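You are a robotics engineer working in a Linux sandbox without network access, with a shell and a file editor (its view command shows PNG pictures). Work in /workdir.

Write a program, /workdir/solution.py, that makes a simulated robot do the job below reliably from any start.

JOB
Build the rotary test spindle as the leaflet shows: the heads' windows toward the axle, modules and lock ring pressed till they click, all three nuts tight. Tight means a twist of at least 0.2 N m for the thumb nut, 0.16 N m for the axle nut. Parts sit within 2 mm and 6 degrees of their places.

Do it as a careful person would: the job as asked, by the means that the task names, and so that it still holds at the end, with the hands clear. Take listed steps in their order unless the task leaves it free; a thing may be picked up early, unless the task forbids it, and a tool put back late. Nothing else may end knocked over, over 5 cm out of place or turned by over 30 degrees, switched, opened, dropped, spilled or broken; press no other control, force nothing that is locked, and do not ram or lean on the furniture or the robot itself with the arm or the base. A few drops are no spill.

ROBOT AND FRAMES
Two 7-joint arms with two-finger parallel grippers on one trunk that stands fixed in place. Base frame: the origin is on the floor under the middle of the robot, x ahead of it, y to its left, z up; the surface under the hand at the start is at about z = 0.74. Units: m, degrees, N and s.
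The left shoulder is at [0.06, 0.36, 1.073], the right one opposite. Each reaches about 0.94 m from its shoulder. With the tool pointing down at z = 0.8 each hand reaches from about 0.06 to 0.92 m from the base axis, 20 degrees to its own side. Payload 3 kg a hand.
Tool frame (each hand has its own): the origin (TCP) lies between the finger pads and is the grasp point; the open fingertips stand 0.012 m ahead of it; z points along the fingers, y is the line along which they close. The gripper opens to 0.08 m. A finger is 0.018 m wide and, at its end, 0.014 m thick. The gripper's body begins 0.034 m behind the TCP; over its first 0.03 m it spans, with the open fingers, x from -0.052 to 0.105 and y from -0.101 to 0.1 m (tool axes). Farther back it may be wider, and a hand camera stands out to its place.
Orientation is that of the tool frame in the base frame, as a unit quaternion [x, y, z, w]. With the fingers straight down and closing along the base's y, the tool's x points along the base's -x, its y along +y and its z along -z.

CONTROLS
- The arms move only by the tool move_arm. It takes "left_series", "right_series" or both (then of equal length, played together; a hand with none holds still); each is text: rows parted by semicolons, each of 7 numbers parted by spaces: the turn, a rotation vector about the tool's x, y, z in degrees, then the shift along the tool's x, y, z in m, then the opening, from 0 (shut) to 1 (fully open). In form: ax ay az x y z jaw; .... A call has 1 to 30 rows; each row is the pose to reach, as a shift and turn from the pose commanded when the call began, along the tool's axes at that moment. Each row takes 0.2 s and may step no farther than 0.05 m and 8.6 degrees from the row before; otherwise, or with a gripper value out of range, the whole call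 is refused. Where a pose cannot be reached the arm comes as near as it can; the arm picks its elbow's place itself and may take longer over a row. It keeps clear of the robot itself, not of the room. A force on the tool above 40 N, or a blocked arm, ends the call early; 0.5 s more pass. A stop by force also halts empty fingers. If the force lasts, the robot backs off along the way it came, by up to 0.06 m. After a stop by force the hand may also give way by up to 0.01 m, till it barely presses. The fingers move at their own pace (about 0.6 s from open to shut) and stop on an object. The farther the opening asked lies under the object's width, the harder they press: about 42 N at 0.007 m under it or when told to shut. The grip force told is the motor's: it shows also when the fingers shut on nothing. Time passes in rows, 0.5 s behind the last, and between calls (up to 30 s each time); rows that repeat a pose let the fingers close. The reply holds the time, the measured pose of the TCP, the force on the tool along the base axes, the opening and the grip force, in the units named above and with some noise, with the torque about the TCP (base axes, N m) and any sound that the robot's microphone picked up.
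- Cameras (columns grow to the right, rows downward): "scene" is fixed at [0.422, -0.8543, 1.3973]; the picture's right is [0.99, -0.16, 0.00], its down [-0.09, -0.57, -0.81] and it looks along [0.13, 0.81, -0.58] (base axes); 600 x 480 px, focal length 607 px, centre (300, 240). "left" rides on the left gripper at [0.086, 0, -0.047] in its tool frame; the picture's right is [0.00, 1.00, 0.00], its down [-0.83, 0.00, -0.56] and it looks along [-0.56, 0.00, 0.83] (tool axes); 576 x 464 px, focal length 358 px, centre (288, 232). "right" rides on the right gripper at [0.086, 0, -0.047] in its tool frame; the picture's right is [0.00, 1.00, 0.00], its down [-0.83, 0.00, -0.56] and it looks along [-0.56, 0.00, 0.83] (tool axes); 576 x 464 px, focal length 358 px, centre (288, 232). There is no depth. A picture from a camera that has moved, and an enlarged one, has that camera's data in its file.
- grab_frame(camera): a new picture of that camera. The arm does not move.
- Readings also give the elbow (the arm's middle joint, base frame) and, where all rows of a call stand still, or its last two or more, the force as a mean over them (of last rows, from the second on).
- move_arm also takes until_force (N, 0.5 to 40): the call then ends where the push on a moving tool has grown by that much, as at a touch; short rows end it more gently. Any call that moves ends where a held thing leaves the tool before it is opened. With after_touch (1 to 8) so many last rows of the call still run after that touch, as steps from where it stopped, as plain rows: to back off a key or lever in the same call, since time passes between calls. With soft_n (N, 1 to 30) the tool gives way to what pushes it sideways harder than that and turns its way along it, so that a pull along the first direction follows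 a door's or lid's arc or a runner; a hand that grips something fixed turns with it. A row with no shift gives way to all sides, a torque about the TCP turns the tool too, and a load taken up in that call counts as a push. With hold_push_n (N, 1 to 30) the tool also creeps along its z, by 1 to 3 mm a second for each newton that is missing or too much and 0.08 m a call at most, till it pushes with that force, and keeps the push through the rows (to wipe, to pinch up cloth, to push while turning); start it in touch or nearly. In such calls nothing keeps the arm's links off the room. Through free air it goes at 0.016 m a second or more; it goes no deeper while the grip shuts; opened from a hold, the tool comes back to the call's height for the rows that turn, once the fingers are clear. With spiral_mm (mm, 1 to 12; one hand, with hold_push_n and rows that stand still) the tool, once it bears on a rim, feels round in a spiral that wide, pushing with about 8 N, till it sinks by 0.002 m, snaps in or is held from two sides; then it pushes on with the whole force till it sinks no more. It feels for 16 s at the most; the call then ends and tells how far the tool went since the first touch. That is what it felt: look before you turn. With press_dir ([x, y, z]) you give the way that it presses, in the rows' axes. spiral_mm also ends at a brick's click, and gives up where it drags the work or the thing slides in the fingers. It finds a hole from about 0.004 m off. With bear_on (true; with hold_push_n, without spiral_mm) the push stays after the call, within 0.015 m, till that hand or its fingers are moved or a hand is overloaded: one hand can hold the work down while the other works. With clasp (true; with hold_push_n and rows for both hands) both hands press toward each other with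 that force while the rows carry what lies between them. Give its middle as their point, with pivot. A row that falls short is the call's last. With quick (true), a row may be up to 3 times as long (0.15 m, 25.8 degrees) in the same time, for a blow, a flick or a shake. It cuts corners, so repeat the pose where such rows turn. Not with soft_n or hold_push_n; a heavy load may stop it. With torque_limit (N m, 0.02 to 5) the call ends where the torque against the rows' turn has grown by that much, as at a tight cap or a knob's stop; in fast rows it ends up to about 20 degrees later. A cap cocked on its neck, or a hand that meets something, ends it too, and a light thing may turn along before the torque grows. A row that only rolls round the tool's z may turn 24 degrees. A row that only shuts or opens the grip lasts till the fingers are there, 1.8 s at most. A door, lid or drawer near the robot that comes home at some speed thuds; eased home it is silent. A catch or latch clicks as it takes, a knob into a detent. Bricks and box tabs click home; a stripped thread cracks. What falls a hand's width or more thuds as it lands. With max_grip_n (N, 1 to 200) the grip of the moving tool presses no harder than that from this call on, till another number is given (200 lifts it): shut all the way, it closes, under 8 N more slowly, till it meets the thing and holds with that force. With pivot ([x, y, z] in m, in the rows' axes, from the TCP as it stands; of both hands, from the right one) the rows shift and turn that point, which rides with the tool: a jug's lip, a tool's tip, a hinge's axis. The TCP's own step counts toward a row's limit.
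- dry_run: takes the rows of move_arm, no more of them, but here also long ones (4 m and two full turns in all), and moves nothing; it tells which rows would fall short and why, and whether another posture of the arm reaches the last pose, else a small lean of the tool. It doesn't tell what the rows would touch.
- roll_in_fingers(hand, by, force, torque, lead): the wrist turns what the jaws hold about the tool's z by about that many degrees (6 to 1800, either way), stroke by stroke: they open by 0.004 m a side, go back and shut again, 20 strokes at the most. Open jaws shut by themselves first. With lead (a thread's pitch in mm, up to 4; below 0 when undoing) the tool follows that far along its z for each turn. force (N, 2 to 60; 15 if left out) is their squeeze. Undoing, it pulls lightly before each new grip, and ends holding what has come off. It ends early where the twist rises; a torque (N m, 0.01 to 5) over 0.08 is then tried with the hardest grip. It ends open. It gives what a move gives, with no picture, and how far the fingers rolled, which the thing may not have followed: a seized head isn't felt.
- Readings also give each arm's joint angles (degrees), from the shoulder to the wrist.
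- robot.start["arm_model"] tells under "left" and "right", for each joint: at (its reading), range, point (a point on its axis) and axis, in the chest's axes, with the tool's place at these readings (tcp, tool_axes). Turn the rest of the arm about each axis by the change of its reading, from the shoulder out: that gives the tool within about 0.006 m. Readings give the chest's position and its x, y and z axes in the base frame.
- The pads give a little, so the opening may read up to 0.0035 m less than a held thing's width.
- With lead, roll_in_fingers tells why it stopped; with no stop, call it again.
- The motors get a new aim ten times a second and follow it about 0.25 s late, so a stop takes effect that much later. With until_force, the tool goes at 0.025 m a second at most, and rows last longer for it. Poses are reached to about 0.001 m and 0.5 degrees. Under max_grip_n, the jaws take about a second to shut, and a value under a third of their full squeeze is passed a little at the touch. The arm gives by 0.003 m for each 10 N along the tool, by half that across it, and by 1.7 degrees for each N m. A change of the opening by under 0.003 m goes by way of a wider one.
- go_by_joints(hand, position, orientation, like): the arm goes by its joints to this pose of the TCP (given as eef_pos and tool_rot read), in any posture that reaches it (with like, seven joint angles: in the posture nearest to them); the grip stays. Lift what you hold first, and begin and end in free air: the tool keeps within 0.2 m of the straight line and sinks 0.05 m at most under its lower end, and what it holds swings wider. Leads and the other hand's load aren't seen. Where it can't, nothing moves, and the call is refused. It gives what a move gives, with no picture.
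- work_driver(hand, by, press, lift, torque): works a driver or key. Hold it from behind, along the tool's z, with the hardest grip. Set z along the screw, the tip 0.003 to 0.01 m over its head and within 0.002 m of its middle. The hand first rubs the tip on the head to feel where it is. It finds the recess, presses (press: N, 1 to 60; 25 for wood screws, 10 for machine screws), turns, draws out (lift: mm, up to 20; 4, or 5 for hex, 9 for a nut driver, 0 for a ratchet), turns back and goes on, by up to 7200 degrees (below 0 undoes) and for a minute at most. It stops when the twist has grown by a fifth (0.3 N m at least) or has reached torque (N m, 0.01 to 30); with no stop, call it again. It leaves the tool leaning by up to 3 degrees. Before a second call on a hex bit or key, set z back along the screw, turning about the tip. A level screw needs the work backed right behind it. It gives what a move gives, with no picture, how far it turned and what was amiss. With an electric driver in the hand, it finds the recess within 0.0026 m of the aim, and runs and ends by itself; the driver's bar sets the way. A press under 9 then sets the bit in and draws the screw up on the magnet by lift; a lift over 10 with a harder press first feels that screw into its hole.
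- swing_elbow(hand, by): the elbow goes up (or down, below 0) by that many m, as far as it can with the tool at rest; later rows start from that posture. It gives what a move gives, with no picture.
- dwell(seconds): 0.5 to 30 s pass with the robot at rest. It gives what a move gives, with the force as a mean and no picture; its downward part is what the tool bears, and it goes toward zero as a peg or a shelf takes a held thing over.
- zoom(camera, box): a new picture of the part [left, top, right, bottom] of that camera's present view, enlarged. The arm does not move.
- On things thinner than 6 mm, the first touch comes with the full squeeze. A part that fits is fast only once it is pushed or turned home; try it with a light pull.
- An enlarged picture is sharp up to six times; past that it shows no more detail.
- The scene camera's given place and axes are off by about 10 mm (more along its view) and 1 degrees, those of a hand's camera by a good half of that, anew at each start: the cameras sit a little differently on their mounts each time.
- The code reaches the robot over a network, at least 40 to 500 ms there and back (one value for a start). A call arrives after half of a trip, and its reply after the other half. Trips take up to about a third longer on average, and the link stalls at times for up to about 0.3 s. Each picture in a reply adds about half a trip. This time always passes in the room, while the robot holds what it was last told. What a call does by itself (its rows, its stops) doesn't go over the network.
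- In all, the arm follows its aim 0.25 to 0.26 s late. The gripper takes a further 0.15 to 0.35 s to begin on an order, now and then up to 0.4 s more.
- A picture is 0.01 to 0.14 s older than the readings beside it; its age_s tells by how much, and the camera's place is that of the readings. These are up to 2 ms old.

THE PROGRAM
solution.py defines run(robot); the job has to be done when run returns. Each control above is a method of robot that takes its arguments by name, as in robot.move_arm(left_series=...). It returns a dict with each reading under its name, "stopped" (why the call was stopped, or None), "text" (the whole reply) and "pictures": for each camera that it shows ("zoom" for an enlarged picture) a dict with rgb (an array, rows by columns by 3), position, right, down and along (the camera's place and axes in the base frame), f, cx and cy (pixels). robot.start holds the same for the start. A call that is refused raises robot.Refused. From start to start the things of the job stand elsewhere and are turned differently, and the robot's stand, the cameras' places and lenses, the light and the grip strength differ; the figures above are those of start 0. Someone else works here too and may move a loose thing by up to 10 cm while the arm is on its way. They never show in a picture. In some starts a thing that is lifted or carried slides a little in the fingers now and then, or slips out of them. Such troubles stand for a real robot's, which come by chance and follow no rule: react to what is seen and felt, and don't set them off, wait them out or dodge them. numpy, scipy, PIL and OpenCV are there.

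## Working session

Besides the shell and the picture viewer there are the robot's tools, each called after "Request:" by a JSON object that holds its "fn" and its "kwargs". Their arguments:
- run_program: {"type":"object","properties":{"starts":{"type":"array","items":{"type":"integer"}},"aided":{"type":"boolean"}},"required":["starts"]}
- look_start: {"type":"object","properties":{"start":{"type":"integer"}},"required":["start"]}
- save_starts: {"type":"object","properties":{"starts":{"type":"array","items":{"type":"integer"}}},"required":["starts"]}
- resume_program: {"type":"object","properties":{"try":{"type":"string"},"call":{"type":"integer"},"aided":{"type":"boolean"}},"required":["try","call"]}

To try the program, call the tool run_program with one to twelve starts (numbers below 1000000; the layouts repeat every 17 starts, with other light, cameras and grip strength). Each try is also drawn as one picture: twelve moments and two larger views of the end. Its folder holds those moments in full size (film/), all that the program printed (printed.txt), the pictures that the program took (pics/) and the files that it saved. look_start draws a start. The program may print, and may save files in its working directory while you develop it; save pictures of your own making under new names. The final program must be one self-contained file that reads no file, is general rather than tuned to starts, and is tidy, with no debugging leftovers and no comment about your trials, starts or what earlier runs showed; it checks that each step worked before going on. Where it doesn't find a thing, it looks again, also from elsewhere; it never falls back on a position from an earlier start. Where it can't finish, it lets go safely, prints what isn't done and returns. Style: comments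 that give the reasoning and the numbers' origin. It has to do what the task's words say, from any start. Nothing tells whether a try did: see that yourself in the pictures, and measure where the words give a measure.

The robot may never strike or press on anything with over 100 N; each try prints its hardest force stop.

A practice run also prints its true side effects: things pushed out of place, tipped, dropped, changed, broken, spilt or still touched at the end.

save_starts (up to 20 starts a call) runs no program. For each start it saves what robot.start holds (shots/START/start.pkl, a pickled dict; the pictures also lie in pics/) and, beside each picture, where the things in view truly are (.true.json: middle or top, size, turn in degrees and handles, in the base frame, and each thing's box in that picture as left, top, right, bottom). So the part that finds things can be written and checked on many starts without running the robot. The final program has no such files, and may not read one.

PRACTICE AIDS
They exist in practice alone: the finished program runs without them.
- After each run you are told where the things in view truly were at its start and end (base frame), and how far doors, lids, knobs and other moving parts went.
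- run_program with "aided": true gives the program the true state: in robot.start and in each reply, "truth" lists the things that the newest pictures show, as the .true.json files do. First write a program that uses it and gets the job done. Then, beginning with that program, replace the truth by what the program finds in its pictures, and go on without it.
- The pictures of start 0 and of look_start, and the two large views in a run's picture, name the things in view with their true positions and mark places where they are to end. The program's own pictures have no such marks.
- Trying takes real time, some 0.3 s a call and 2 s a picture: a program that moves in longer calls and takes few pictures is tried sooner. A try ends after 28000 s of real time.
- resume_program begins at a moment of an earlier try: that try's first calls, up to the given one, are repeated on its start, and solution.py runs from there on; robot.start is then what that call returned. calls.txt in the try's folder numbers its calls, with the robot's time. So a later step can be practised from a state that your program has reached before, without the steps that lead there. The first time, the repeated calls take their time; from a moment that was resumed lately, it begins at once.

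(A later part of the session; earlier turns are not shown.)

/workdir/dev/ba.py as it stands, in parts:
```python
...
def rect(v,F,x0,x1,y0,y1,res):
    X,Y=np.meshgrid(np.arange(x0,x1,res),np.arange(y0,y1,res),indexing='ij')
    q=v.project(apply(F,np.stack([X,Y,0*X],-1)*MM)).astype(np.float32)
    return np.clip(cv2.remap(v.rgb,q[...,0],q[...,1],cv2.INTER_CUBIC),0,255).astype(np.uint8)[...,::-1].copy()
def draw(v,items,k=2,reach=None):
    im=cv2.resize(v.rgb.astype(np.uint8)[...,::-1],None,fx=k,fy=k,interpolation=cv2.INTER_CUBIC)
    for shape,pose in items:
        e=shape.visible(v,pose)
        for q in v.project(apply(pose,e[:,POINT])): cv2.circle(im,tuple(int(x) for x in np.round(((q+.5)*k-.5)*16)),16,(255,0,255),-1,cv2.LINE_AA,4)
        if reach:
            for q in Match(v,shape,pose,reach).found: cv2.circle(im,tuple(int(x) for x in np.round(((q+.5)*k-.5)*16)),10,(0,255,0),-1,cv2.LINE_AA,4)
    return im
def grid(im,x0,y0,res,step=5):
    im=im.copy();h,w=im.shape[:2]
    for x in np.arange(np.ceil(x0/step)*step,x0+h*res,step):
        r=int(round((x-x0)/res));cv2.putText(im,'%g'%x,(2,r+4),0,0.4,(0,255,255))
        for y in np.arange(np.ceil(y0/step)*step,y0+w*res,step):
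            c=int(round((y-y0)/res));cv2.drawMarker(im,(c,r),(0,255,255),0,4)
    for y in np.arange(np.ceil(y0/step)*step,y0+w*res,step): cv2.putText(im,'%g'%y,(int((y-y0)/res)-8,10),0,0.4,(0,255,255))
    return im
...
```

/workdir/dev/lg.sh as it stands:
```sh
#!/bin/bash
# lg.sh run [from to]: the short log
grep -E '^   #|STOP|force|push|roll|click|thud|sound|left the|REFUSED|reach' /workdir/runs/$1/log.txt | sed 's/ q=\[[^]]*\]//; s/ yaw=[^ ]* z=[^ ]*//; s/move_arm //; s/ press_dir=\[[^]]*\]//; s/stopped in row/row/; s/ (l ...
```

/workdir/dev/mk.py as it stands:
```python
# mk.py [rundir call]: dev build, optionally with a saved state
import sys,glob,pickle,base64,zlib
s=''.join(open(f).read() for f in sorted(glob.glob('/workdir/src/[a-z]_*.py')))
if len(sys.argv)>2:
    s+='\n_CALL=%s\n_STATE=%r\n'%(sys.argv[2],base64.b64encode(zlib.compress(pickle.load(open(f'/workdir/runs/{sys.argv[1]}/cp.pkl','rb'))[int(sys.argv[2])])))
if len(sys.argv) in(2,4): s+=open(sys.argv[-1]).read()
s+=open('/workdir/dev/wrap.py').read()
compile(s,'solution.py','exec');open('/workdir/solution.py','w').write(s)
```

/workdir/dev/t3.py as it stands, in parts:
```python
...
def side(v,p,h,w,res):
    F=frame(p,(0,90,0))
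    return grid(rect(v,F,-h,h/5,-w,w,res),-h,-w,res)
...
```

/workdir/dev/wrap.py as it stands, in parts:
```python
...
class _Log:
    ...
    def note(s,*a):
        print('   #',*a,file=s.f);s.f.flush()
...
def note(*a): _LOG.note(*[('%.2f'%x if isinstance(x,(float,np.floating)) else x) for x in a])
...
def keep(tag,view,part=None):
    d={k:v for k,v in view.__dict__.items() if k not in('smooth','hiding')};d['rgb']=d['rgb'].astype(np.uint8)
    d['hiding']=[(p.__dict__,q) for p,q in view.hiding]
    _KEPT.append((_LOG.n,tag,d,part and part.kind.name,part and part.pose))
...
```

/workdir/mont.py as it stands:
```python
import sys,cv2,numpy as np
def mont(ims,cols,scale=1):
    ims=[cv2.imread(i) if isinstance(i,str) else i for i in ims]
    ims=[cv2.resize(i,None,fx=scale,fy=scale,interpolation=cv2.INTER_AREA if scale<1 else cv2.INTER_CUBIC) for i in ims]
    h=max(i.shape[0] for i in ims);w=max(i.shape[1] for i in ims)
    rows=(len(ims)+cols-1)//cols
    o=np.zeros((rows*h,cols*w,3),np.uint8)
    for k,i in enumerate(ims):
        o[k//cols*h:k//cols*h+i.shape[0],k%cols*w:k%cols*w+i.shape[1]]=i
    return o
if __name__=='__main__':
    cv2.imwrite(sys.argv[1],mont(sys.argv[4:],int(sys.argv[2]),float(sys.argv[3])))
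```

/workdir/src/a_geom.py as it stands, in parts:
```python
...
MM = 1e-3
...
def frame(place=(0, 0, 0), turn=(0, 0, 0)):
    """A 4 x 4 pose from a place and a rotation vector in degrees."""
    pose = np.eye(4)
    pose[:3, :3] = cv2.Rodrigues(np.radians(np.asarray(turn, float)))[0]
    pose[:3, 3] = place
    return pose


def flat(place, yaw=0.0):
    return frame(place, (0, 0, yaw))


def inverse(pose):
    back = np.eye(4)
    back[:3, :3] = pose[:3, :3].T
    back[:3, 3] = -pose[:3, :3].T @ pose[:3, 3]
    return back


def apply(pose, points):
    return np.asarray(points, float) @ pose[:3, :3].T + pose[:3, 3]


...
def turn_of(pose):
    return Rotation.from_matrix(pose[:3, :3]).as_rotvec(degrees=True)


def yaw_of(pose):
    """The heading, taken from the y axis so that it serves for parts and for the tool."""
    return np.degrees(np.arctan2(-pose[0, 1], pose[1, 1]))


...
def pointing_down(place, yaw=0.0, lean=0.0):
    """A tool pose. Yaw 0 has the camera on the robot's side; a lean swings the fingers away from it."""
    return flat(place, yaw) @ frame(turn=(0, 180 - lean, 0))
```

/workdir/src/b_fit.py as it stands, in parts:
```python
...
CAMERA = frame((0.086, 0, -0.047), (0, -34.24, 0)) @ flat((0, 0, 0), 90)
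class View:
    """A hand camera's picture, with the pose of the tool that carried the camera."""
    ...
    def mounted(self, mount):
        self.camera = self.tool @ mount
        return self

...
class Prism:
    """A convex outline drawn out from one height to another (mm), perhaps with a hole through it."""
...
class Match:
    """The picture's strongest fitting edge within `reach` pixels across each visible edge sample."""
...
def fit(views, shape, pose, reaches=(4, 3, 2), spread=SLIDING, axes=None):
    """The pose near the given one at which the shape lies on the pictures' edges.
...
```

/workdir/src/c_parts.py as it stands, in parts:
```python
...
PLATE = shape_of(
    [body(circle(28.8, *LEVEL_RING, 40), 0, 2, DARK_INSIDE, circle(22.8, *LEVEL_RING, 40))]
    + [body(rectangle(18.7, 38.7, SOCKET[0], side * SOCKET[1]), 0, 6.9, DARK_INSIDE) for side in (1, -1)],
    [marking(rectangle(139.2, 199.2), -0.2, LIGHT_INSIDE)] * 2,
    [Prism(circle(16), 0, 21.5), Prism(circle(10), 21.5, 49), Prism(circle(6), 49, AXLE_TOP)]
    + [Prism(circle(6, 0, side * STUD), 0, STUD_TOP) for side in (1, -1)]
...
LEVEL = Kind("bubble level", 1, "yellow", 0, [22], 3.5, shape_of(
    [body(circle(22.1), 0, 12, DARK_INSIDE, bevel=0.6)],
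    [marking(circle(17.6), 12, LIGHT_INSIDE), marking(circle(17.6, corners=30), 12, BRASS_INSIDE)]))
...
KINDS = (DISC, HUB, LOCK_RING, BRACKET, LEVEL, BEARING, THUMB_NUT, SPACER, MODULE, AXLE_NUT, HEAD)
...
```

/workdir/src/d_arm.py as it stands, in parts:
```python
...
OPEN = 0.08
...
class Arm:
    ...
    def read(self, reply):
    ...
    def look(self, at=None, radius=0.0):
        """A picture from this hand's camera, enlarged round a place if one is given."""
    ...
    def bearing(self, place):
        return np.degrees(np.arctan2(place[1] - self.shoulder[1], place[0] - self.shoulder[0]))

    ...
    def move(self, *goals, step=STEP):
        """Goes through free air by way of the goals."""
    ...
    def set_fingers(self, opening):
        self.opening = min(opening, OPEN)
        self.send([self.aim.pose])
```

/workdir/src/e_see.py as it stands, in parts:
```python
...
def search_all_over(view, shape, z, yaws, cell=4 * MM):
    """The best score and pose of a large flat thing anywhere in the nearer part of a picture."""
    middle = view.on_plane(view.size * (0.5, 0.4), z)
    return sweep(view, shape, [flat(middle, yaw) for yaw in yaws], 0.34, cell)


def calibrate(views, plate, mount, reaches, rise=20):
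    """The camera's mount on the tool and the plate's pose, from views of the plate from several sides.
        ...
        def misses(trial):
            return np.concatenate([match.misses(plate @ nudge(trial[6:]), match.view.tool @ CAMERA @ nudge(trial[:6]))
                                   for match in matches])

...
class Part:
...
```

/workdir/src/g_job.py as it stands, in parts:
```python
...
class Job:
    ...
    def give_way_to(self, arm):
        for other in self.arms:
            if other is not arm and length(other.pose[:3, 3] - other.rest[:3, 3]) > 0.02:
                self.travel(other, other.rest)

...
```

View /workdir/runs/011_start0/film.png

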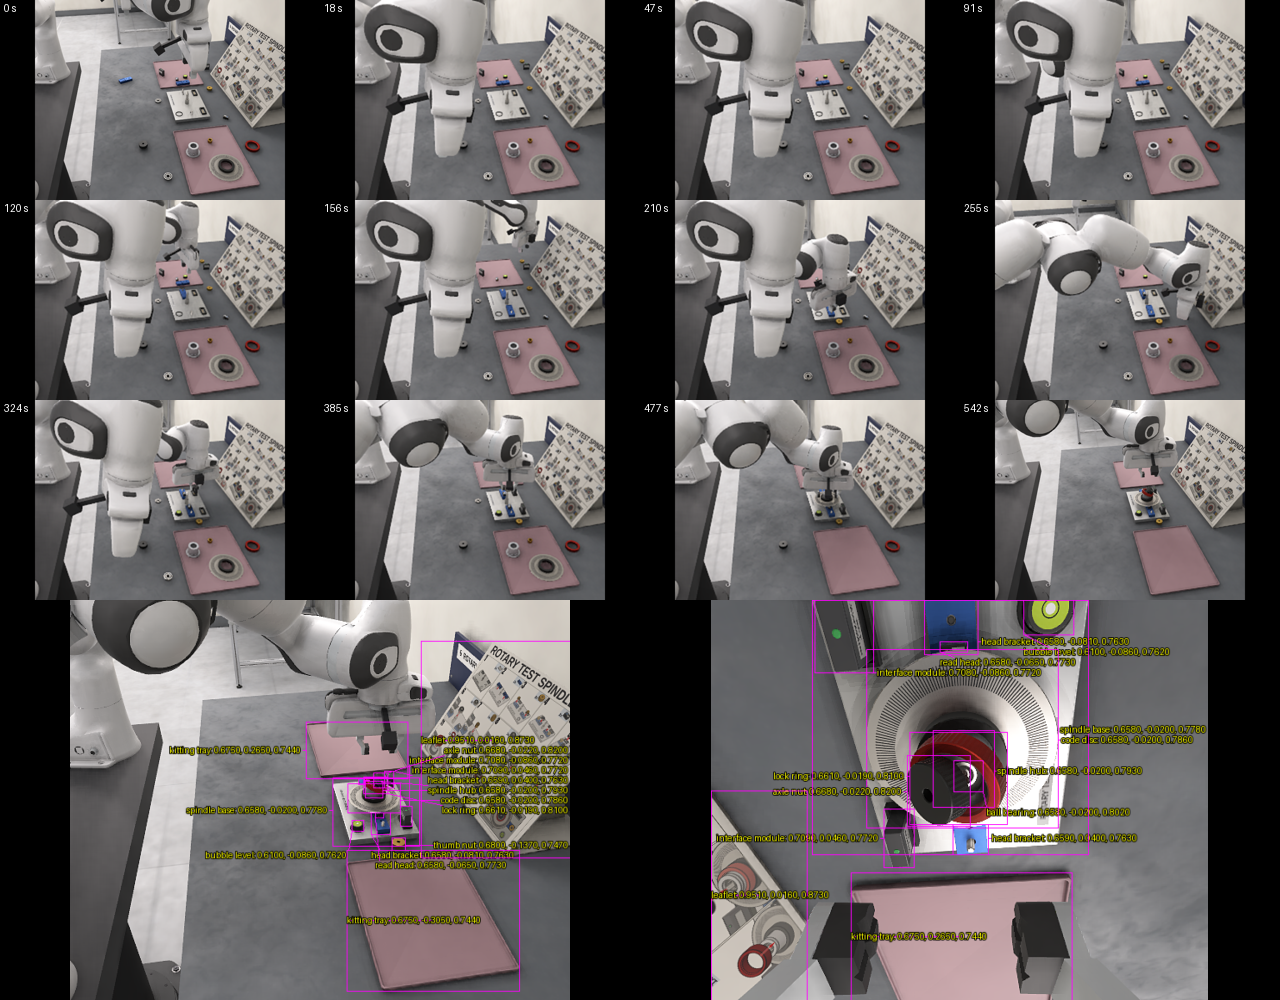

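```bash
cd /workdir && dev/lg.sh 011_start0 | tail -n +91 | grep -v -E 'until_force=4.0.*g=[0-9.]+ +$|# seen .* (0\.9|1\.0)' | sed 's/ T=\[[^]]*\]//; s/it sank and bears again, or is held from two sides; the commanded pose is now the measured one/sank/' | cut -c1-260
```

```text
   # held [-0.92 -0.42 15.2 ] fit [-1.23  0.06 15.15] -0.82 1.00 width 20.60
   # carried [-0.04 -0.03 -0.  ] 14.99 1.00 free [ 0.58  0.06 -0.32] [ 0.   -0.14  0.01]
   # plate [-1.16  0.22  0.  ] 0.13 0.79
   # error [-1.16  1.01  2.44]
164 left=3: 7.564 0 until_force=6 p=[611.7,-85.1,772.9] F=[-0.9,0.8,0.7] w=20.6 g=41.9 STOP row 3: touch
   # landed [-1.37  0.33  1.44] over plate 1.44
165 left=8: 0 0 hold_push_n=10 spiral_mm=3 p=[610.5,-84.3,771.6] F=[0.5,-1.2,-0.1] w=20.6 g=42.2 STOP the left tool went since the first touch: [-0.0012, 0.0008, -0.0012] | row 8: sank
   # spiral [-2.42  0.94  0.14]
166 left=8: 0 0 hold_push_n=8 p=[610.9,-84.6,771.5] F=[-0.4,1.3,8.8] w=20.6 g=42.5  
   # pressed [-2.05  0.64  0.04]
   # built 0.45 [-0.19 -0.22 -0.18] 0.45
   # ===== interface module checkpoint 170
   # held [-0.07 -0.55 26.5 ] fit [-0.4  -1.3  26.37] -5.20 1.00 width 11.30
   # carried [-0.31  0.93  0.01] 2.98 0.93 free [-2.14  1.21  1.98] [-0.81 -1.05  3.21]
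   # plate [-0.19  0.89  0.  ] -0.60 0.53
   # error [-0.39 -0.23  6.32]
182 left=4: 11.74 0 until_force=6 p=[710.9,46.3,789.5] F=[0.4,0.9,0.1] w=11.3 g=41.7 STOP row 2: touch
   # landed [-0.19 -0.23  5.82] over plate 6.82
183 left=8: 0 0 hold_push_n=10 spiral_mm=3 p=[708.7,46.8,788.7] F=[-2.6,1.3,2.1] w=11.3 g=41.4 STOP the left tool went since the first touch: [-0.0024, 0.0003, -0.0006] | row 8: sank
   # spiral [-2.76  0.5   5.03]
184 left=8: 0 0 hold_push_n=25 p=[708.9,46.7,782.6] F=[-14.0,6.3,25.2] w=11.3 g=42.2  heard: snap
   # pressed [-2.49  0.41 -1.07]
   # built 0.28 [ 0.41  0.04 -1.23] 0.32
   # ===== interface module checkpoint 188
   # held [ 0.28  0.22 27.8 ] fit [ 0.65  0.15 27.48] 0.98 0.89 width 11.10
   # carried [-0.52 -0.    0.  ] -1.88 1.00 free [-1.12  0.27  0.93] [ 0.61  1.27 -0.85]
   # plate [ 0.89  1.02 -0.  ] -0.82 0.46
   # error [-0.15  0.03  7.72]
200 left=4: 11.9 0 until_force=6 p=[710.1,-86.6,790.9] F=[0.6,-1.1,0.5] w=11.1 g=42.1 STOP row 3: touch
   # landed [0.05 0.03 6.12] over plate 7.12
201 left=8: 0 0 hold_push_n=10 spiral_mm=3 p=[707.9,-86.0,784.5] F=[0.2,-1.5,-0.8] w=11.1 g=41.9 STOP the left tool went since the first touch: [-0.0027, 0.0008, -0.0062] | heard: snap | row 8: sank
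   # spiral [-2.08  0.47 -0.28]
202 left=8: 0 0 hold_push_n=25 p=[708.4,-86.1,783.6] F=[-13.3,8.0,25.1] w=11.1 g=41.9  
   # pressed [-1.57  0.45 -1.18]
   # built 0.21 [-0.41 -0.02 -1.38] 0.29
   # ===== ball bearing checkpoint 206
   # held [-0.   -0.56 13.9 ] fit [-0.28  0.57 13.7 ] -1.88 0.99 width 24.30
   # carried [ 0.06 -0.01  0.  ] -25.01 0.98 free [ 0.31 -0.   -0.16] [-0.02 -0.11 -0.  ]
   # plate [-1.86  0.02  0.  ] -0.41 1.00
   # error [ 0.07  0.76 40.4 ]
219 right=15: 44.45 0 until_force=6 p=[660.5,-21.1,819.0] F=[-0.3,-0.6,0.2] w=24.3 g=41.8 STOP row 7: touch
   # landed [-0.25 -0.72 27.5 ] over plate 49.00
220 right=8: 0 0 hold_push_n=8 p=[660.7,-20.8,819.0] F=[-2.8,-1.9,7.9] w=24.3 g=42.6  
   # pressed [-0.03 -0.44 27.5 ]
   # built 0.26 [-0.07  0.1   0.  ] 0.27
   # ===== bearing spacer checkpoint 224
   # held [-0.45 -0.76 15.  ] fit [-0.82  0.6  14.96] -0.31 1.00 width 14.80
   # carried [-0.09 -0.04 -0.  ] 3.02 0.97 free [ 0.25 -0.   -0.23] [-0.17 -0.3   0.  ]
   # plate [-1.95  0.13  0.  ] -0.46 0.99
   # error [-0.03 -0.31 32.34]
236 right=13: 36.45 0 until_force=6 p=[659.8,-20.3,820.0] F=[-0.5,0.7,-0.8] w=14.8 g=42.1 STOP row 7: touch
   # landed [-0.73  0.59 19.24] over plate 48.74
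237 right=8: 0 0 hold_push_n=8 p=[659.4,-20.4,819.5] F=[-6.3,-2.0,8.1] w=14.8 g=41.9  
   # pressed [-1.15  0.48 18.74]
   # built 0.15 [-0.    0.06  0.73] 0.19
   # ===== ball bearing checkpoint 241
   # held [ 0.05 -0.34 12.5 ] fit [-0.46  0.59 12.54] -1.66 0.98 width 24.80
   # carried [-0.07 -0.01 -0.  ] -53.77 0.98 free [ 0.6   0.04 -0.41] [ 0.07 -0.02 -0.  ]
   # plate [-0.92 -0.62  0.  ] 0.72 0.65
   # error [-0.01  0.54 19.97]
253 right=9: 24.4 0 until_force=6 p=[660.6,-20.5,817.4] F=[0.3,-0.1,0.3] w=25.1 g=41.9 STOP row 7: touch
   # landed [-0.13  0.06  7.07] over plate 48.57
254 right=8: 0 0 hold_push_n=8 p=[660.7,-20.3,817.4] F=[-3.4,-1.5,7.2] w=25.1 g=41.8  
   # pressed [-0.01  0.27  7.07]
   # built 0.43 [-0.1   0.26  0.83] 0.52
   # ===== spindle hub checkpoint 258
   # seen spindle hub 0.89 [-1.01 -0.55 -0.  ] [ 616.35 -283.66  744.3 ] -3.52
   # seen spindle hub 0.84 [0.18 0.3  0.  ] 18.46
   # held [-1.21 -0.2  29.  ] fit [-0.54  0.76 28.66] -22.26 0.78 width 33.80
   # carried [ 0.04 -0.01  0.  ] 10.10 0.72 free [-1.06 -0.38  0.03] [ 0.75 -1.08 -0.27]
   # plate [-1.97 -0.12 -0.  ] -0.38 1.00
   # error [-0.34 -0.64 41.93]
270 right=16: 46.37 0 until_force=6 p=[660.0,-21.1,837.6] F=[0.7,-0.9,-0.7] w=33.8 g=42.1 STOP row 5: touch
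   # landed [-0.94 -0.84 33.13] over plate 52.63
271 right=8: 0 0 hold_push_n=8 p=[661.4,-20.9,835.0] F=[-1.8,-1.7,6.8] w=33.8 g=42.0  
   # pressed [ 0.38 -0.65 30.54]
   # built 0.19 [-1.94  0.34  0.45] 0.70
   # ===== code disc checkpoint 275
   # seen code disc 0.89 [-0.55  0.33 -0.  ] [ 705.28 -359.56  744.3 ] 0.66
   # seen code disc 0.86 [-0.03  0.3   0.  ] 0.34
   # held [-0.3   0.05 14.9 ] fit [ 0.27  0.45 14.67] -0.62 0.80 width 49.30
   # carried [-0.28  0.05 -0.  ] 4.06 0.83 free [ 0.06 -0.21 -0.29] [0.16 0.06 0.  ]
   # plate [-1.68  0.29  0.  ] -0.45 1.00
   # error [-0.89  0.17 38.33]
287 right=15: 43.24 0 until_force=6 p=[660.1,-19.2,799.8] F=[-3.4,-0.4,1.1] w=49.3 g=41.7 STOP row 14: touch
   # landed [-0.63  0.58  6.33] over plate 28.83
288 right=8: 0 0 hold_push_n=8 p=[660.0,-19.0,799.5] F=[-4.4,-1.4,6.4] w=49.3 g=41.8  
   # pressed [-0.75  0.76  6.03]
   # built 0.24 [-1.78  0.04  1.89] 0.65
   # ===== lock ring checkpoint 292
   # held [-0.51  0.16 14.4 ] fit [-0.7   0.8  14.41] -4.46 0.89 width 46.90
   # carried [ 0.01 -0.21  0.  ] -1.08 0.94 free [ 0.17 -0.26 -0.24] [ 0.51 -0.43  0.55]
   # plate [-0.61 -0.96  0.  ] 0.64 0.52
   # error [-0.11 -0.62 26.78]
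304 right=11: 31.75 0 until_force=6 p=[660.7,-20.7,824.4] F=[1.2,-0.7,-0.1] w=46.9 g=42.0 STOP row 5: touch
   # landed [-0.13  0.1  19.69] over plate 53.69
305 right=8: 0 0 hold_push_n=25 p=[662.2,-19.3,813.9] F=[-3.2,-0.1,15.5] w=47.6 g=42.0  
   # pressed [1.39 1.56 9.19]
   # built 0.04 [-0.08 -0.04  1.88] 0.07
   # ===== axle nut checkpoint 309
   # held [ 0.43  0.06 20.3 ] fit [ 0.76  0.65 20.03] 0.33 0.88 width 29.20
   # carried [-0.   -0.01 -0.  ] 4.59 0.91 free [-0.68 -0.07  0.39] [ 0.46 -0.09 -0.  ]
   # plate [-1.46 -0.1  -0.  ] -0.15 0.71
   # error [-0.22  0.72 12.87]
321 right=6: 16.6 0 until_force=6 p=[661.0,-18.6,836.5] F=[1.1,0.3,-0.7] w=29.2 g=42.0 STOP row 3: touch
   # landed [-0.02  0.82 10.67] over plate 60.17
323 roll_in_fingers hand=right by=1800 lead=1 torque=0.3 p=[663.6,-19.5,848.6] F=[0.0,-0.2,0.4] w=0.3 g=32.8 STOP fingers rolled: 170.0 | strokes: 2 | stopped: the grip shut on nothing
   # rolled [ 2.89 -0.08 22.76]
   # built 0.33 [-0.1   0.09  0.54] 0.32
   # real time 941 cpu 43
```

```bash
cd /workdir && cat >> dev/ba.py <<'E'
K={k.name:k for k in KINDS}
def kept(run):
    o=[]
    for n,tag,d,name,pose in pickle.load(open(f'/workdir/runs/{run}/kept.pkl','rb')):
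        v=View.__new__(View);v.__dict__.update(d);v.rgb=v.rgb.astype(np.float32);v.smooth=cv2.GaussianBlur(v.rgb,(0,0),0.7);h=[]
        for pd,q in d['hiding']:
            p=Prism.__new__(Prism);p.__dict__=pd;h.append((p,q))
        v.hiding=h;o.append((n,tag,v,K.get(name),pose))
    return o
def label(im,t):
    im=np.ascontiguousarray(im);cv2.putText(im,t,(4,20),0,0.7,(0,0,0),4);cv2.putText(im,t,(4,20),0,0.7,(0,255,255),2);return im
E
cat > dev/kv.py <<'E'
# kv.py run cols scale selectors(tag | n | a-b)
exec(open('/workdir/dev/ba.py').read())
sel=sys.argv[4:];ims=[]
for run in sys.argv[1].split(','):
  for n,tag,v,k,pose in kept(run):
    if any(s==tag or s==str(n) or (k and s==tag+':'+k.name.split()[-1]) or ('-' in s and int(s.split('-')[0])<=n<=int(s.split('-')[1])) for s in sel):
        ims.append(label(draw(v,[(k.shape,pose)] if k and 'raw' not in sel else [],1),f'{n} {tag}'))
cv2.imwrite('/workdir/v/a.jpg',mont(ims,int(sys.argv[2]),float(sys.argv[3])));print(len(ims))
E
python3 dev/kv.py 011_start0 4 0.8 carried
```

```text
16
```

View /workdir/v/a.jpg

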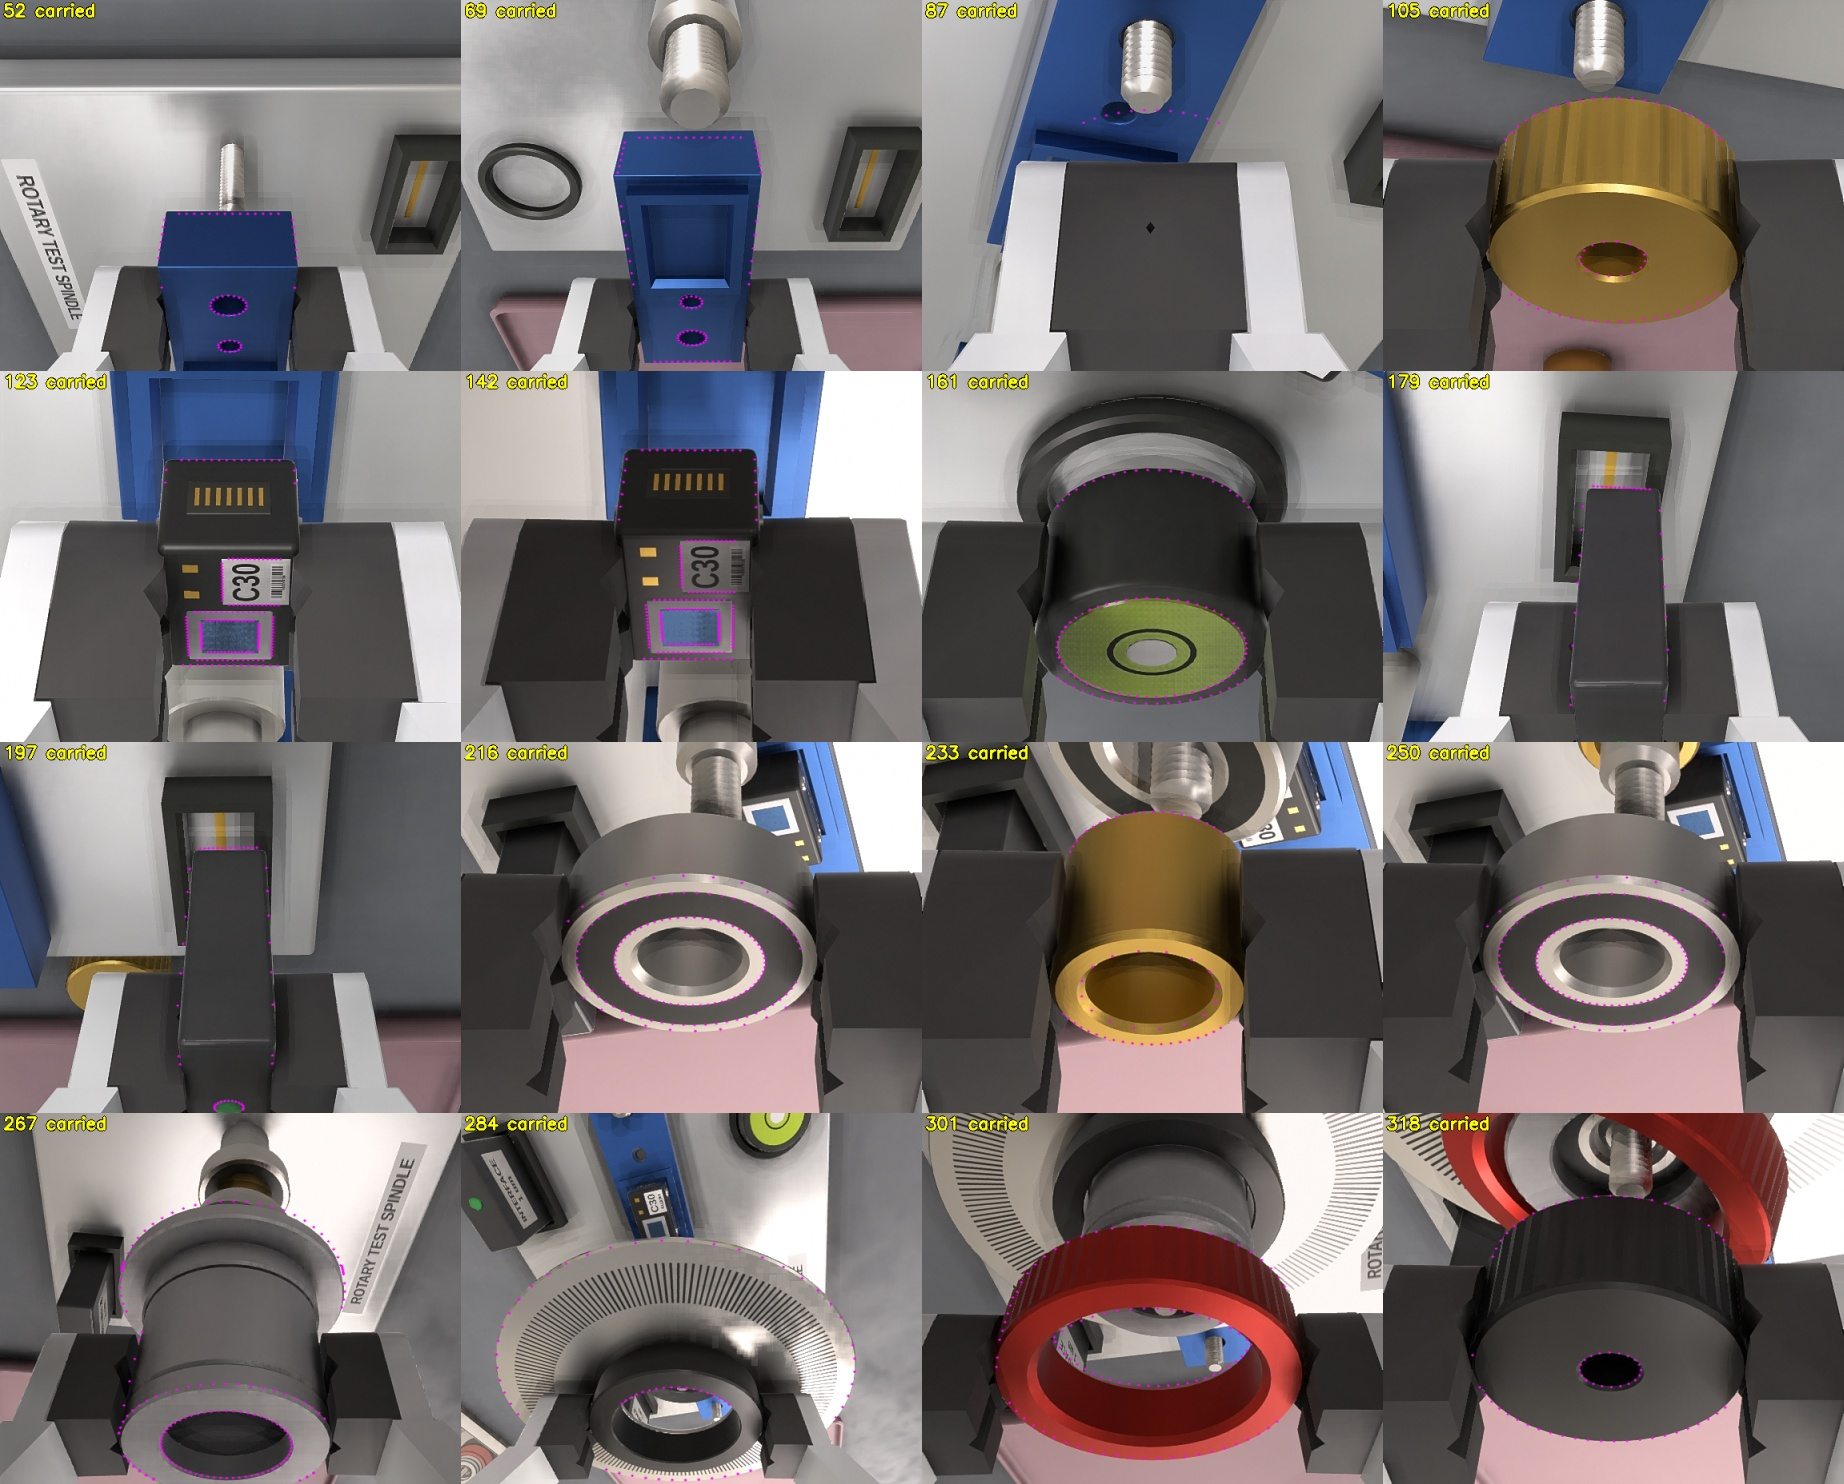

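```bash
cd /workdir && cat > dev/probe2.py <<'E'

def run(robot):
    job=Job(robot)
    for arm in job.arms: arm.move(arm.rest)
    arm=job.arms[1];arm.move(pointing_down((0.56,-0.04,1.05),0,-5));v=arm.look()
    _,P=search_all_over(v,PLATE,0.756,range(-20,21,4));P=fit([v],PLATE,P,(8,4,2));note(P[:3,3]*1e3)
    for arm in job.arms[::-1]:
        job.give_way_to(arm);s=arm.side
        F=flat(P[:3,3],arm.bearing(P[:3,3]))
        for x,y,yaw in((-0.12,0.08,0),(-0.2,-0.08,0),(-0.06,0,90),(-0.06,0,-90)):
            arm.move(F@pointing_down((x,y,0.26),yaw,-12));keep(s+' far',arm.look(),Part(LEVEL,P))
        for yaw,tilt in((-90,0),(-30,20),(30,-20),(90,0)):
            arm.move(F@frame(turn=(tilt,0,0))@pointing_down((-0.03,0,0.15),yaw));keep(s+' near',arm.look())
        R=flat(apply(P,(-0.048,-0.066,0)),arm.bearing(P[:3,3]))
        arm.move(R@pointing_down((0,0,0.1),90))
        for yaw in(90,30,-30,-90):
            arm.move(R@pointing_down((0,0,0.042),yaw));keep(s+' low',arm.look())
        arm.move(R@pointing_down((0,0,0.1),-90),pointing_down((0.42,0,0.86),arm.bearing(P[:3,3])))
        for o in(0.08,0.04,0.0):
            arm.set_fingers(o)
            for sd in((1,-1) if o else (0,)):
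                keep(s+' finger %g %g'%(o,arm.width),arm.look(apply(arm.pose,(0,sd*(o/2+0.006),0)),0.018))
            keep(s+' whole %g %g'%(o,arm.width),arm.look())
        arm.opening=OPEN
E
python3 dev/mk.py dev/probe2.py
```

```text
(no output)
```

Request:
{"fn": "run_program", "kwargs": {"starts": [0,1,2,7]}}

```text
start 0: the program ran to its end; ended at 95 s after 79 calls; force stops 0; side effects: none; picture: runs/012_start0/film.png
truly, at the start (base frame, m): head bracket middle [0.412, 0.232, 0.747], turned 21.0 degrees; read head middle [0.662, 0.191, 0.749], turned -97.0 degrees; ball bearing middle [0.516, -0.366, 0.744], turned -91.0 degrees; head bracket middle [0.681, 0.15, 0.751], turned 7.0 degrees; read head middle [0.794, -0.125, 0.745], turned 145.0 degrees; ball bearing middle [0.545, 0.033, 0.744], turned -45.0 degrees; bubble level middle [0.707, 0.206, 0.75], turned -179.0 degrees; bearing spacer middle [0.689, -0.244, 0.75], turned 21.0 degrees; spindle hub middle [0.617, -0.283, 0.761], turned -90.0 degrees; code disc middle [0.705, -0.36, 0.75], turned -90.0 degrees; thumb nut middle [0.792, 0.083, 0.747], turned 0.0 degrees; interface module middle [0.596, 0.253, 0.76], turned -63.0 degrees; thumb nut middle [0.837, 0.354, 0.747], turned 75.0 degrees; interface module middle [0.837, 0.279, 0.756], turned -4.0 degrees; lock ring middle [0.827, -0.29, 0.745], turned 12.0 degrees; axle nut middle [0.454, -0.226, 0.749], turned -35.0 degrees
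truly, at the end (base frame, m): read head middle [0.662, 0.191, 0.749], turned -97.0 degrees; ball bearing middle [0.516, -0.366, 0.744], turned -91.0 degrees; head bracket middle [0.681, 0.15, 0.751], turned 7.0 degrees; read head middle [0.794, -0.125, 0.745], turned 145.0 degrees; ball bearing middle [0.545, 0.033, 0.744], turned -45.0 degrees; bubble level middle [0.707, 0.206, 0.75], turned -179.0 degrees; bearing spacer middle [0.689, -0.244, 0.75], turned 21.0 degrees; spindle hub middle [0.617, -0.283, 0.761], turned -90.0 degrees; code disc middle [0.705, -0.36, 0.75], turned -90.0 degrees; thumb nut middle [0.792, 0.083, 0.747], turned 0.0 degrees; interface module middle [0.596, 0.253, 0.76], turned -63.0 degrees; thumb nut middle [0.837, 0.354, 0.747], turned 75.0 degrees; interface module middle [0.837, 0.279, 0.756], turned -4.0 degrees; lock ring middle [0.827, -0.29, 0.745], turned 12.0 degrees; axle nut middle [0.454, -0.226, 0.749], turned -35.0 degrees; spindle base middle [0.66, -0.02, 0.778], turned -90.0 degrees

start 1: the program ran to its end; ended at 96 s after 79 calls; force stops 0; side effects: none; picture: runs/012_start1/film.png
truly, at the start (base frame, m): head bracket middle [0.463, 0.154, 0.747], turned 172.0 degrees; read head middle [0.458, 0.223, 0.745], turned 29.0 degrees; ball bearing middle [0.657, -0.205, 0.748], turned 83.0 degrees; head bracket middle [0.807, 0.361, 0.747], turned 155.0 degrees; read head middle [0.766, 0.008, 0.745], turned 159.0 degrees; ball bearing middle [0.455, -0.013, 0.744], turned 72.0 degrees; bubble level middle [0.566, 0.18, 0.75], turned -171.0 degrees; bearing spacer middle [0.543, -0.107, 0.746], turned -78.0 degrees; spindle hub middle [0.456, 0.065, 0.757], turned 135.0 degrees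; code disc middle [0.602, -0.366, 0.75], turned -114.0 degrees; thumb nut middle [0.59, 0.351, 0.751], turned 18.0 degrees; interface module middle [0.65, 0.242, 0.76], turned 16.0 degrees; thumb nut middle [0.752, 0.113, 0.747], turned -60.0 degrees; interface module middle [0.368, 0.111, 0.756], turned -159.0 degrees; lock ring middle [0.532, -0.273, 0.749], turned -155.0 degrees; axle nut middle [0.622, -0.272, 0.753], turned 138.0 degrees
truly, at the end (base frame, m): read head middle [0.458, 0.223, 0.745], turned 29.0 degrees; ball bearing middle [0.657, -0.205, 0.748], turned 83.0 degrees; head bracket middle [0.807, 0.361, 0.747], turned 155.0 degrees; read head middle [0.766, 0.008, 0.745], turned 159.0 degrees; ball bearing middle [0.455, -0.013, 0.744], turned 72.0 degrees; bubble level middle [0.566, 0.18, 0.75], turned -171.0 degrees; bearing spacer middle [0.543, -0.107, 0.746], turned -78.0 degrees; spindle hub middle [0.456, 0.065, 0.757], turned 135.0 degrees; code disc middle [0.602, -0.366, 0.75], turned -114.0 degrees; thumb nut middle [0.59, 0.351, 0.751], turned 18.0 degrees; interface module middle [0.65, 0.242, 0.76], turned 16.0 degrees; thumb nut middle [0.752, 0.113, 0.747], turned -60.0 degrees; lock ring middle [0.532, -0.273, 0.749], turned -155.0 degrees; axle nut middle [0.622, -0.272, 0.753], turned 138.0 degrees; spindle base middle [0.61, 0.03, 0.778], turned -90.0 degrees; kitting tray middle [0.597, -0.304, 0.744], turned -114.0 degrees

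start 2: the program ran to its end; ended at 90 s after 79 calls; force stops 0; side effects: none; picture: runs/012_start2/film.png
truly, at the start (base frame, m): head bracket middle [0.461, 0.267, 0.747], turned 114.0 degrees; read head middle [0.895, 0.379, 0.745], turned 70.0 degrees; ball bearing middle [0.802, -0.141, 0.744], turned 119.0 degrees; head bracket middle [0.723, 0.426, 0.747], turned 27.0 degrees; read head middle [0.51, 0.394, 0.745], turned 115.0 degrees; bubble level middle [0.68, 0.367, 0.75], turned -144.0 degrees; bearing spacer middle [0.78, 0.059, 0.746], turned -115.0 degrees; spindle hub middle [0.551, -0.182, 0.757], turned 155.0 degrees; code disc middle [0.736, -0.376, 0.75], turned -91.0 degrees; thumb nut middle [0.702, 0.278, 0.751], turned -121.0 degrees; interface module middle [0.628, 0.312, 0.76], turned 137.0 degrees; thumb nut middle [0.613, 0.15, 0.751], turned -90.0 degrees; interface module middle [0.728, 0.11, 0.756], turned 48.0 degrees; lock ring middle [0.718, -0.247, 0.749], turned -64.0 degrees; axle nut middle [0.791, -0.025, 0.749], turned -174.0 degrees; spindle base middle [0.66, -0.02, 0.778], turned -90.0 degrees
truly, at the end (base frame, m): head bracket middle [0.461, 0.267, 0.747], turned 114.0 degrees; read head middle [0.895, 0.379, 0.745], turned 70.0 degrees; ball bearing middle [0.802, -0.141, 0.744], turned 119.0 degrees; head bracket middle [0.723, 0.426, 0.747], turned 27.0 degrees; read head middle [0.51, 0.394, 0.745], turned 115.0 degrees; ball bearing middle [0.462, -0.36, 0.744], turned -50.0 degrees; bubble level middle [0.68, 0.367, 0.75], turned -144.0 degrees; bearing spacer middle [0.78, 0.059, 0.746], turned -115.0 degrees; spindle hub middle [0.551, -0.182, 0.757], turned 155.0 degrees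; code disc middle [0.736, -0.376, 0.75], turned -91.0 degrees; thumb nut middle [0.702, 0.278, 0.751], turned -121.0 degrees; interface module middle [0.628, 0.312, 0.76], turned 137.0 degrees; thumb nut middle [0.613, 0.15, 0.751], turned -90.0 degrees; interface module middle [0.728, 0.11, 0.756], turned 48.0 degrees; lock ring middle [0.718, -0.247, 0.749], turned -64.0 degrees; axle nut middle [0.791, -0.025, 0.749], turned -174.0 degrees

start 7: the program ran to its end; ended at 97 s after 79 calls; force stops 0; side effects: none; picture: runs/012_start7/film.png
truly, at the start (base frame, m): head bracket middle [0.759, 0.208, 0.747], turned 76.0 degrees; read head middle [0.713, 0.156, 0.749], turned -155.0 degrees; ball bearing middle [0.732, -0.012, 0.744], turned -94.0 degrees; head bracket middle [0.685, 0.47, 0.747], turned -109.0 degrees; read head middle [0.459, 0.318, 0.745], turned -90.0 degrees; ball bearing middle [0.699, -0.231, 0.744], turned -6.0 degrees; bubble level middle [0.473, 0.166, 0.746], turned 130.0 degrees; bearing spacer middle [0.536, -0.154, 0.746], turned 146.0 degrees; spindle hub middle [0.456, -0.093, 0.757], turned -78.0 degrees; code disc middle [0.562, -0.352, 0.75], turned -86.0 degrees; thumb nut middle [0.55, 0.19, 0.751], turned -69.0 degrees; interface module middle [0.796, 0.366, 0.756], turned -22.0 degrees; thumb nut middle [0.4, 0.293, 0.747], turned -63.0 degrees; interface module middle [0.697, 0.373, 0.76], turned -177.0 degrees; lock ring middle [0.501, -0.463, 0.745], turned -165.0 degrees; axle nut middle [0.708, -0.286, 0.749], turned 83.0 degrees
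truly, at the end (base frame, m): head bracket middle [0.759, 0.208, 0.747], turned 76.0 degrees; read head middle [0.713, 0.156, 0.749], turned -155.0 degrees; ball bearing middle [0.732, -0.012, 0.744], turned -94.0 degrees; head bracket middle [0.685, 0.47, 0.747], turned -109.0 degrees; ball bearing middle [0.699, -0.231, 0.744], turned -6.0 degrees; bubble level middle [0.473, 0.166, 0.746], turned 130.0 degrees; bearing spacer middle [0.536, -0.154, 0.746], turned 146.0 degrees; spindle hub middle [0.456, -0.093, 0.757], turned -78.0 degrees; code disc middle [0.562, -0.352, 0.75], turned -86.0 degrees; thumb nut middle [0.55, 0.19, 0.751], turned -69.0 degrees; interface module middle [0.796, 0.366, 0.756], turned -22.0 degrees; thumb nut middle [0.4, 0.293, 0.747], turned -63.0 degrees; interface module middle [0.697, 0.373, 0.76], turned -177.0 degrees; lock ring middle [0.501, -0.463, 0.745], turned -165.0 degrees; axle nut middle [0.708, -0.286, 0.749], turned 83.0 degrees; spindle base middle [0.61, -0.02, 0.778], turned -90.0 degrees
```

```bash
cd /workdir; python3 - <<'E'
exec(open('/workdir/dev/ba.py').read())
ims=[label(draw(v,[],1),tag) for n,tag,v,k,p in kept('012_start1') if tag.startswith('right') and tag.split()[1] in('low','finger','whole')]
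cv2.imwrite('v/a.jpg',mont(ims,4,0.8))
E
```

```text
(no output)
```

View /workdir/v/a.jpg

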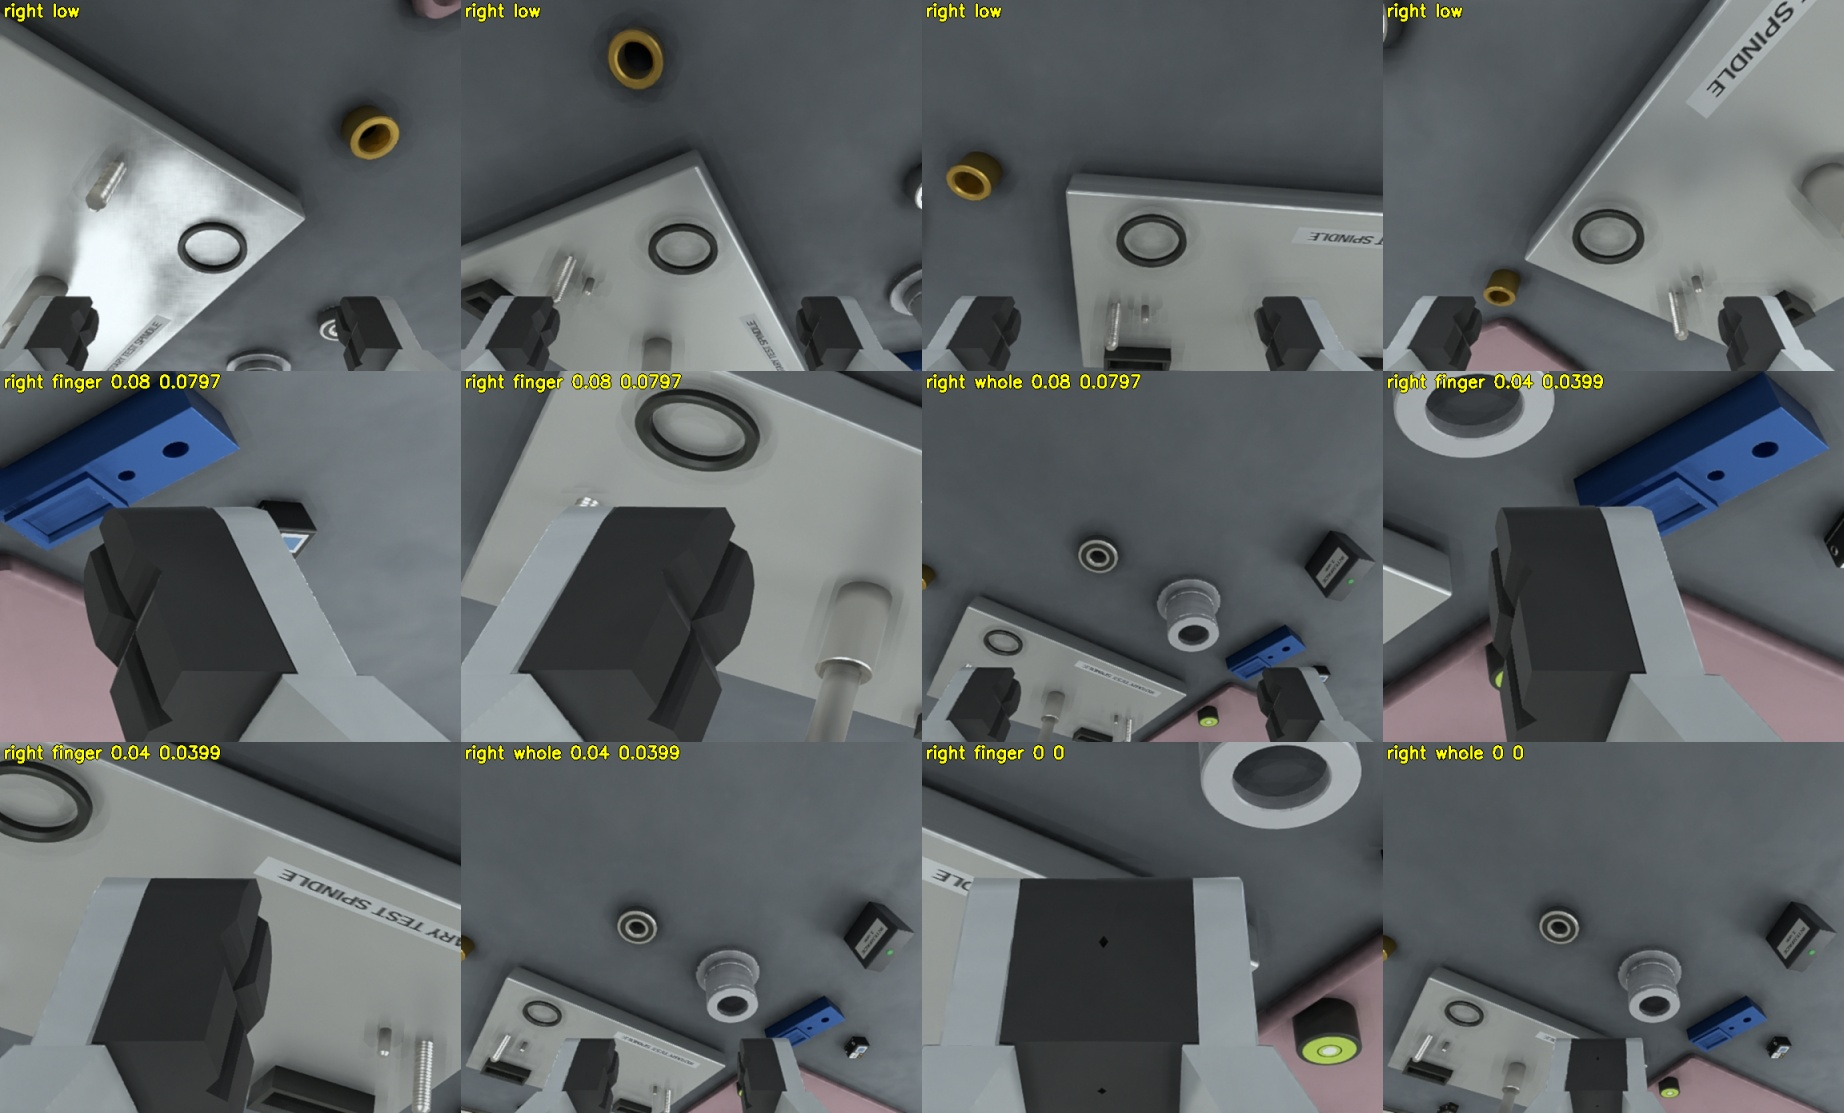

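```bash
cd /workdir && cat > dev/t16.py <<'E'
exec(open('/workdir/dev/ba.py').read())
C={}
for s in(0,1,2,7):
    Ks=kept(f'012_start{s}')
    for side in('left','right'):
        g=lambda t:[v for n,tag,v,k,p in Ks if tag.startswith(side+' '+t)]
        P0=Ks[0][4];m,P=calibrate(g('near'),P0,CAMERA,(24,16,10,6,4));m,P=calibrate(g('near')+g('far'),P,m,(10,6,4,3,2,2));m0=m
        V=g('near')+g('far')+g('low');m,P=calibrate(V,P,m,(10,6,4,3,2,2,2))
        res=[np.median(np.abs(Match(v,PLATE,P,2).misses(P))) for v in V]
        e=np.array([(fit([v],PLATE,P)-P)[:2,3] for v in V])*1e3
        print(s,side[0],(m-CAMERA)[:3,3]*1e3,turn_of(inverse(CAMERA)@m),P[:3,3]*1e3,round(yaw_of(P),2),'tcp shift',(m0@inverse(m))[:3,3]*1e3,'res %.2f'%np.mean(res),'view err',np.sqrt((e**2).mean(0)))
        C[s,side]=(m,P)
pickle.dump(C,open('/workdir/dev/cal12.pkl','wb'))
Ks=kept('012_start1');m,P=C[1,'right'];ims=[]
for n,tag,v,k,p in Ks:
    if tag.startswith('right finger') and float(tag.split()[2])>0:
        v.mounted(m);o=float(tag.split()[2])*500;sd=1 if len(ims)%2==0 else -1
        F=v.tool@frame((9*MM,sd*o*MM,0),(0,-90,0))
        ims.append(grid(cv2.convertScaleAbs(rect(v,F,-9,15,-3 if sd>0 else -17,17 if sd>0 else 3,0.05),alpha=1.4),-9,-3 if sd>0 else -17,0.05,2))
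cv2.imwrite('v/a.jpg',mont(ims,4,1))
E
python3 dev/t16.py
```

```text
0 l [4.061 1.574 4.981] [ 0.007 -0.281  0.217] [659.988 -19.898 755.318] -0.04 tcp shift [ 0.012  0.131 -0.045] res 0.24 view err [0.202 0.158]
0 r [-7.843  3.987  4.264] [0.137 0.215 0.102] [660.254 -20.089 754.872] -0.05 tcp shift [-0.126  0.213 -0.083] res 0.30 view err [0.183 0.157]
1 l [ 5.025  1.995 -1.343] [-0.275 -0.585 -0.528] [609.876  30.393 755.457] -0.03 tcp shift [-0.118  0.162  0.012] res 0.30 view err [0.143 0.199]
1 r [0.573 4.354 6.   ] [-0.454  0.104 -0.19 ] [609.806  30.741 754.672] 0.02 tcp shift [-0.072 -0.438  0.   ] res 0.32 view err [0.225 0.182]
2 l [ 8.602  2.837 -0.33 ] [ 0.341 -0.092  0.165] [659.55  -20.282 755.909] 0.07 tcp shift [0.087 0.02  0.062] res 0.29 view err [0.237 0.155]
2 r [-0.718 -2.855  7.327] [ 0.063 -0.249 -0.468] [659.602 -20.153 754.974] 0.09 tcp shift [-0.035 -0.011 -0.001] res 0.31 view err [0.218 0.155]
7 l [-2.682 -1.571 -5.779] [ 0.341 -0.272  0.203] [609.973 -19.982 753.696] 0.23 tcp shift [ 0.101 -0.329  0.248] res 0.48 view err [0.376 0.359]
7 r [ 4.862  4.902 -2.227] [ 0.087 -0.124  0.236] [610.525 -20.348 754.066] -0.2 tcp shift [ 0.012  0.232 -0.023] res 0.33 view err [0.142 0.23 ]
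```

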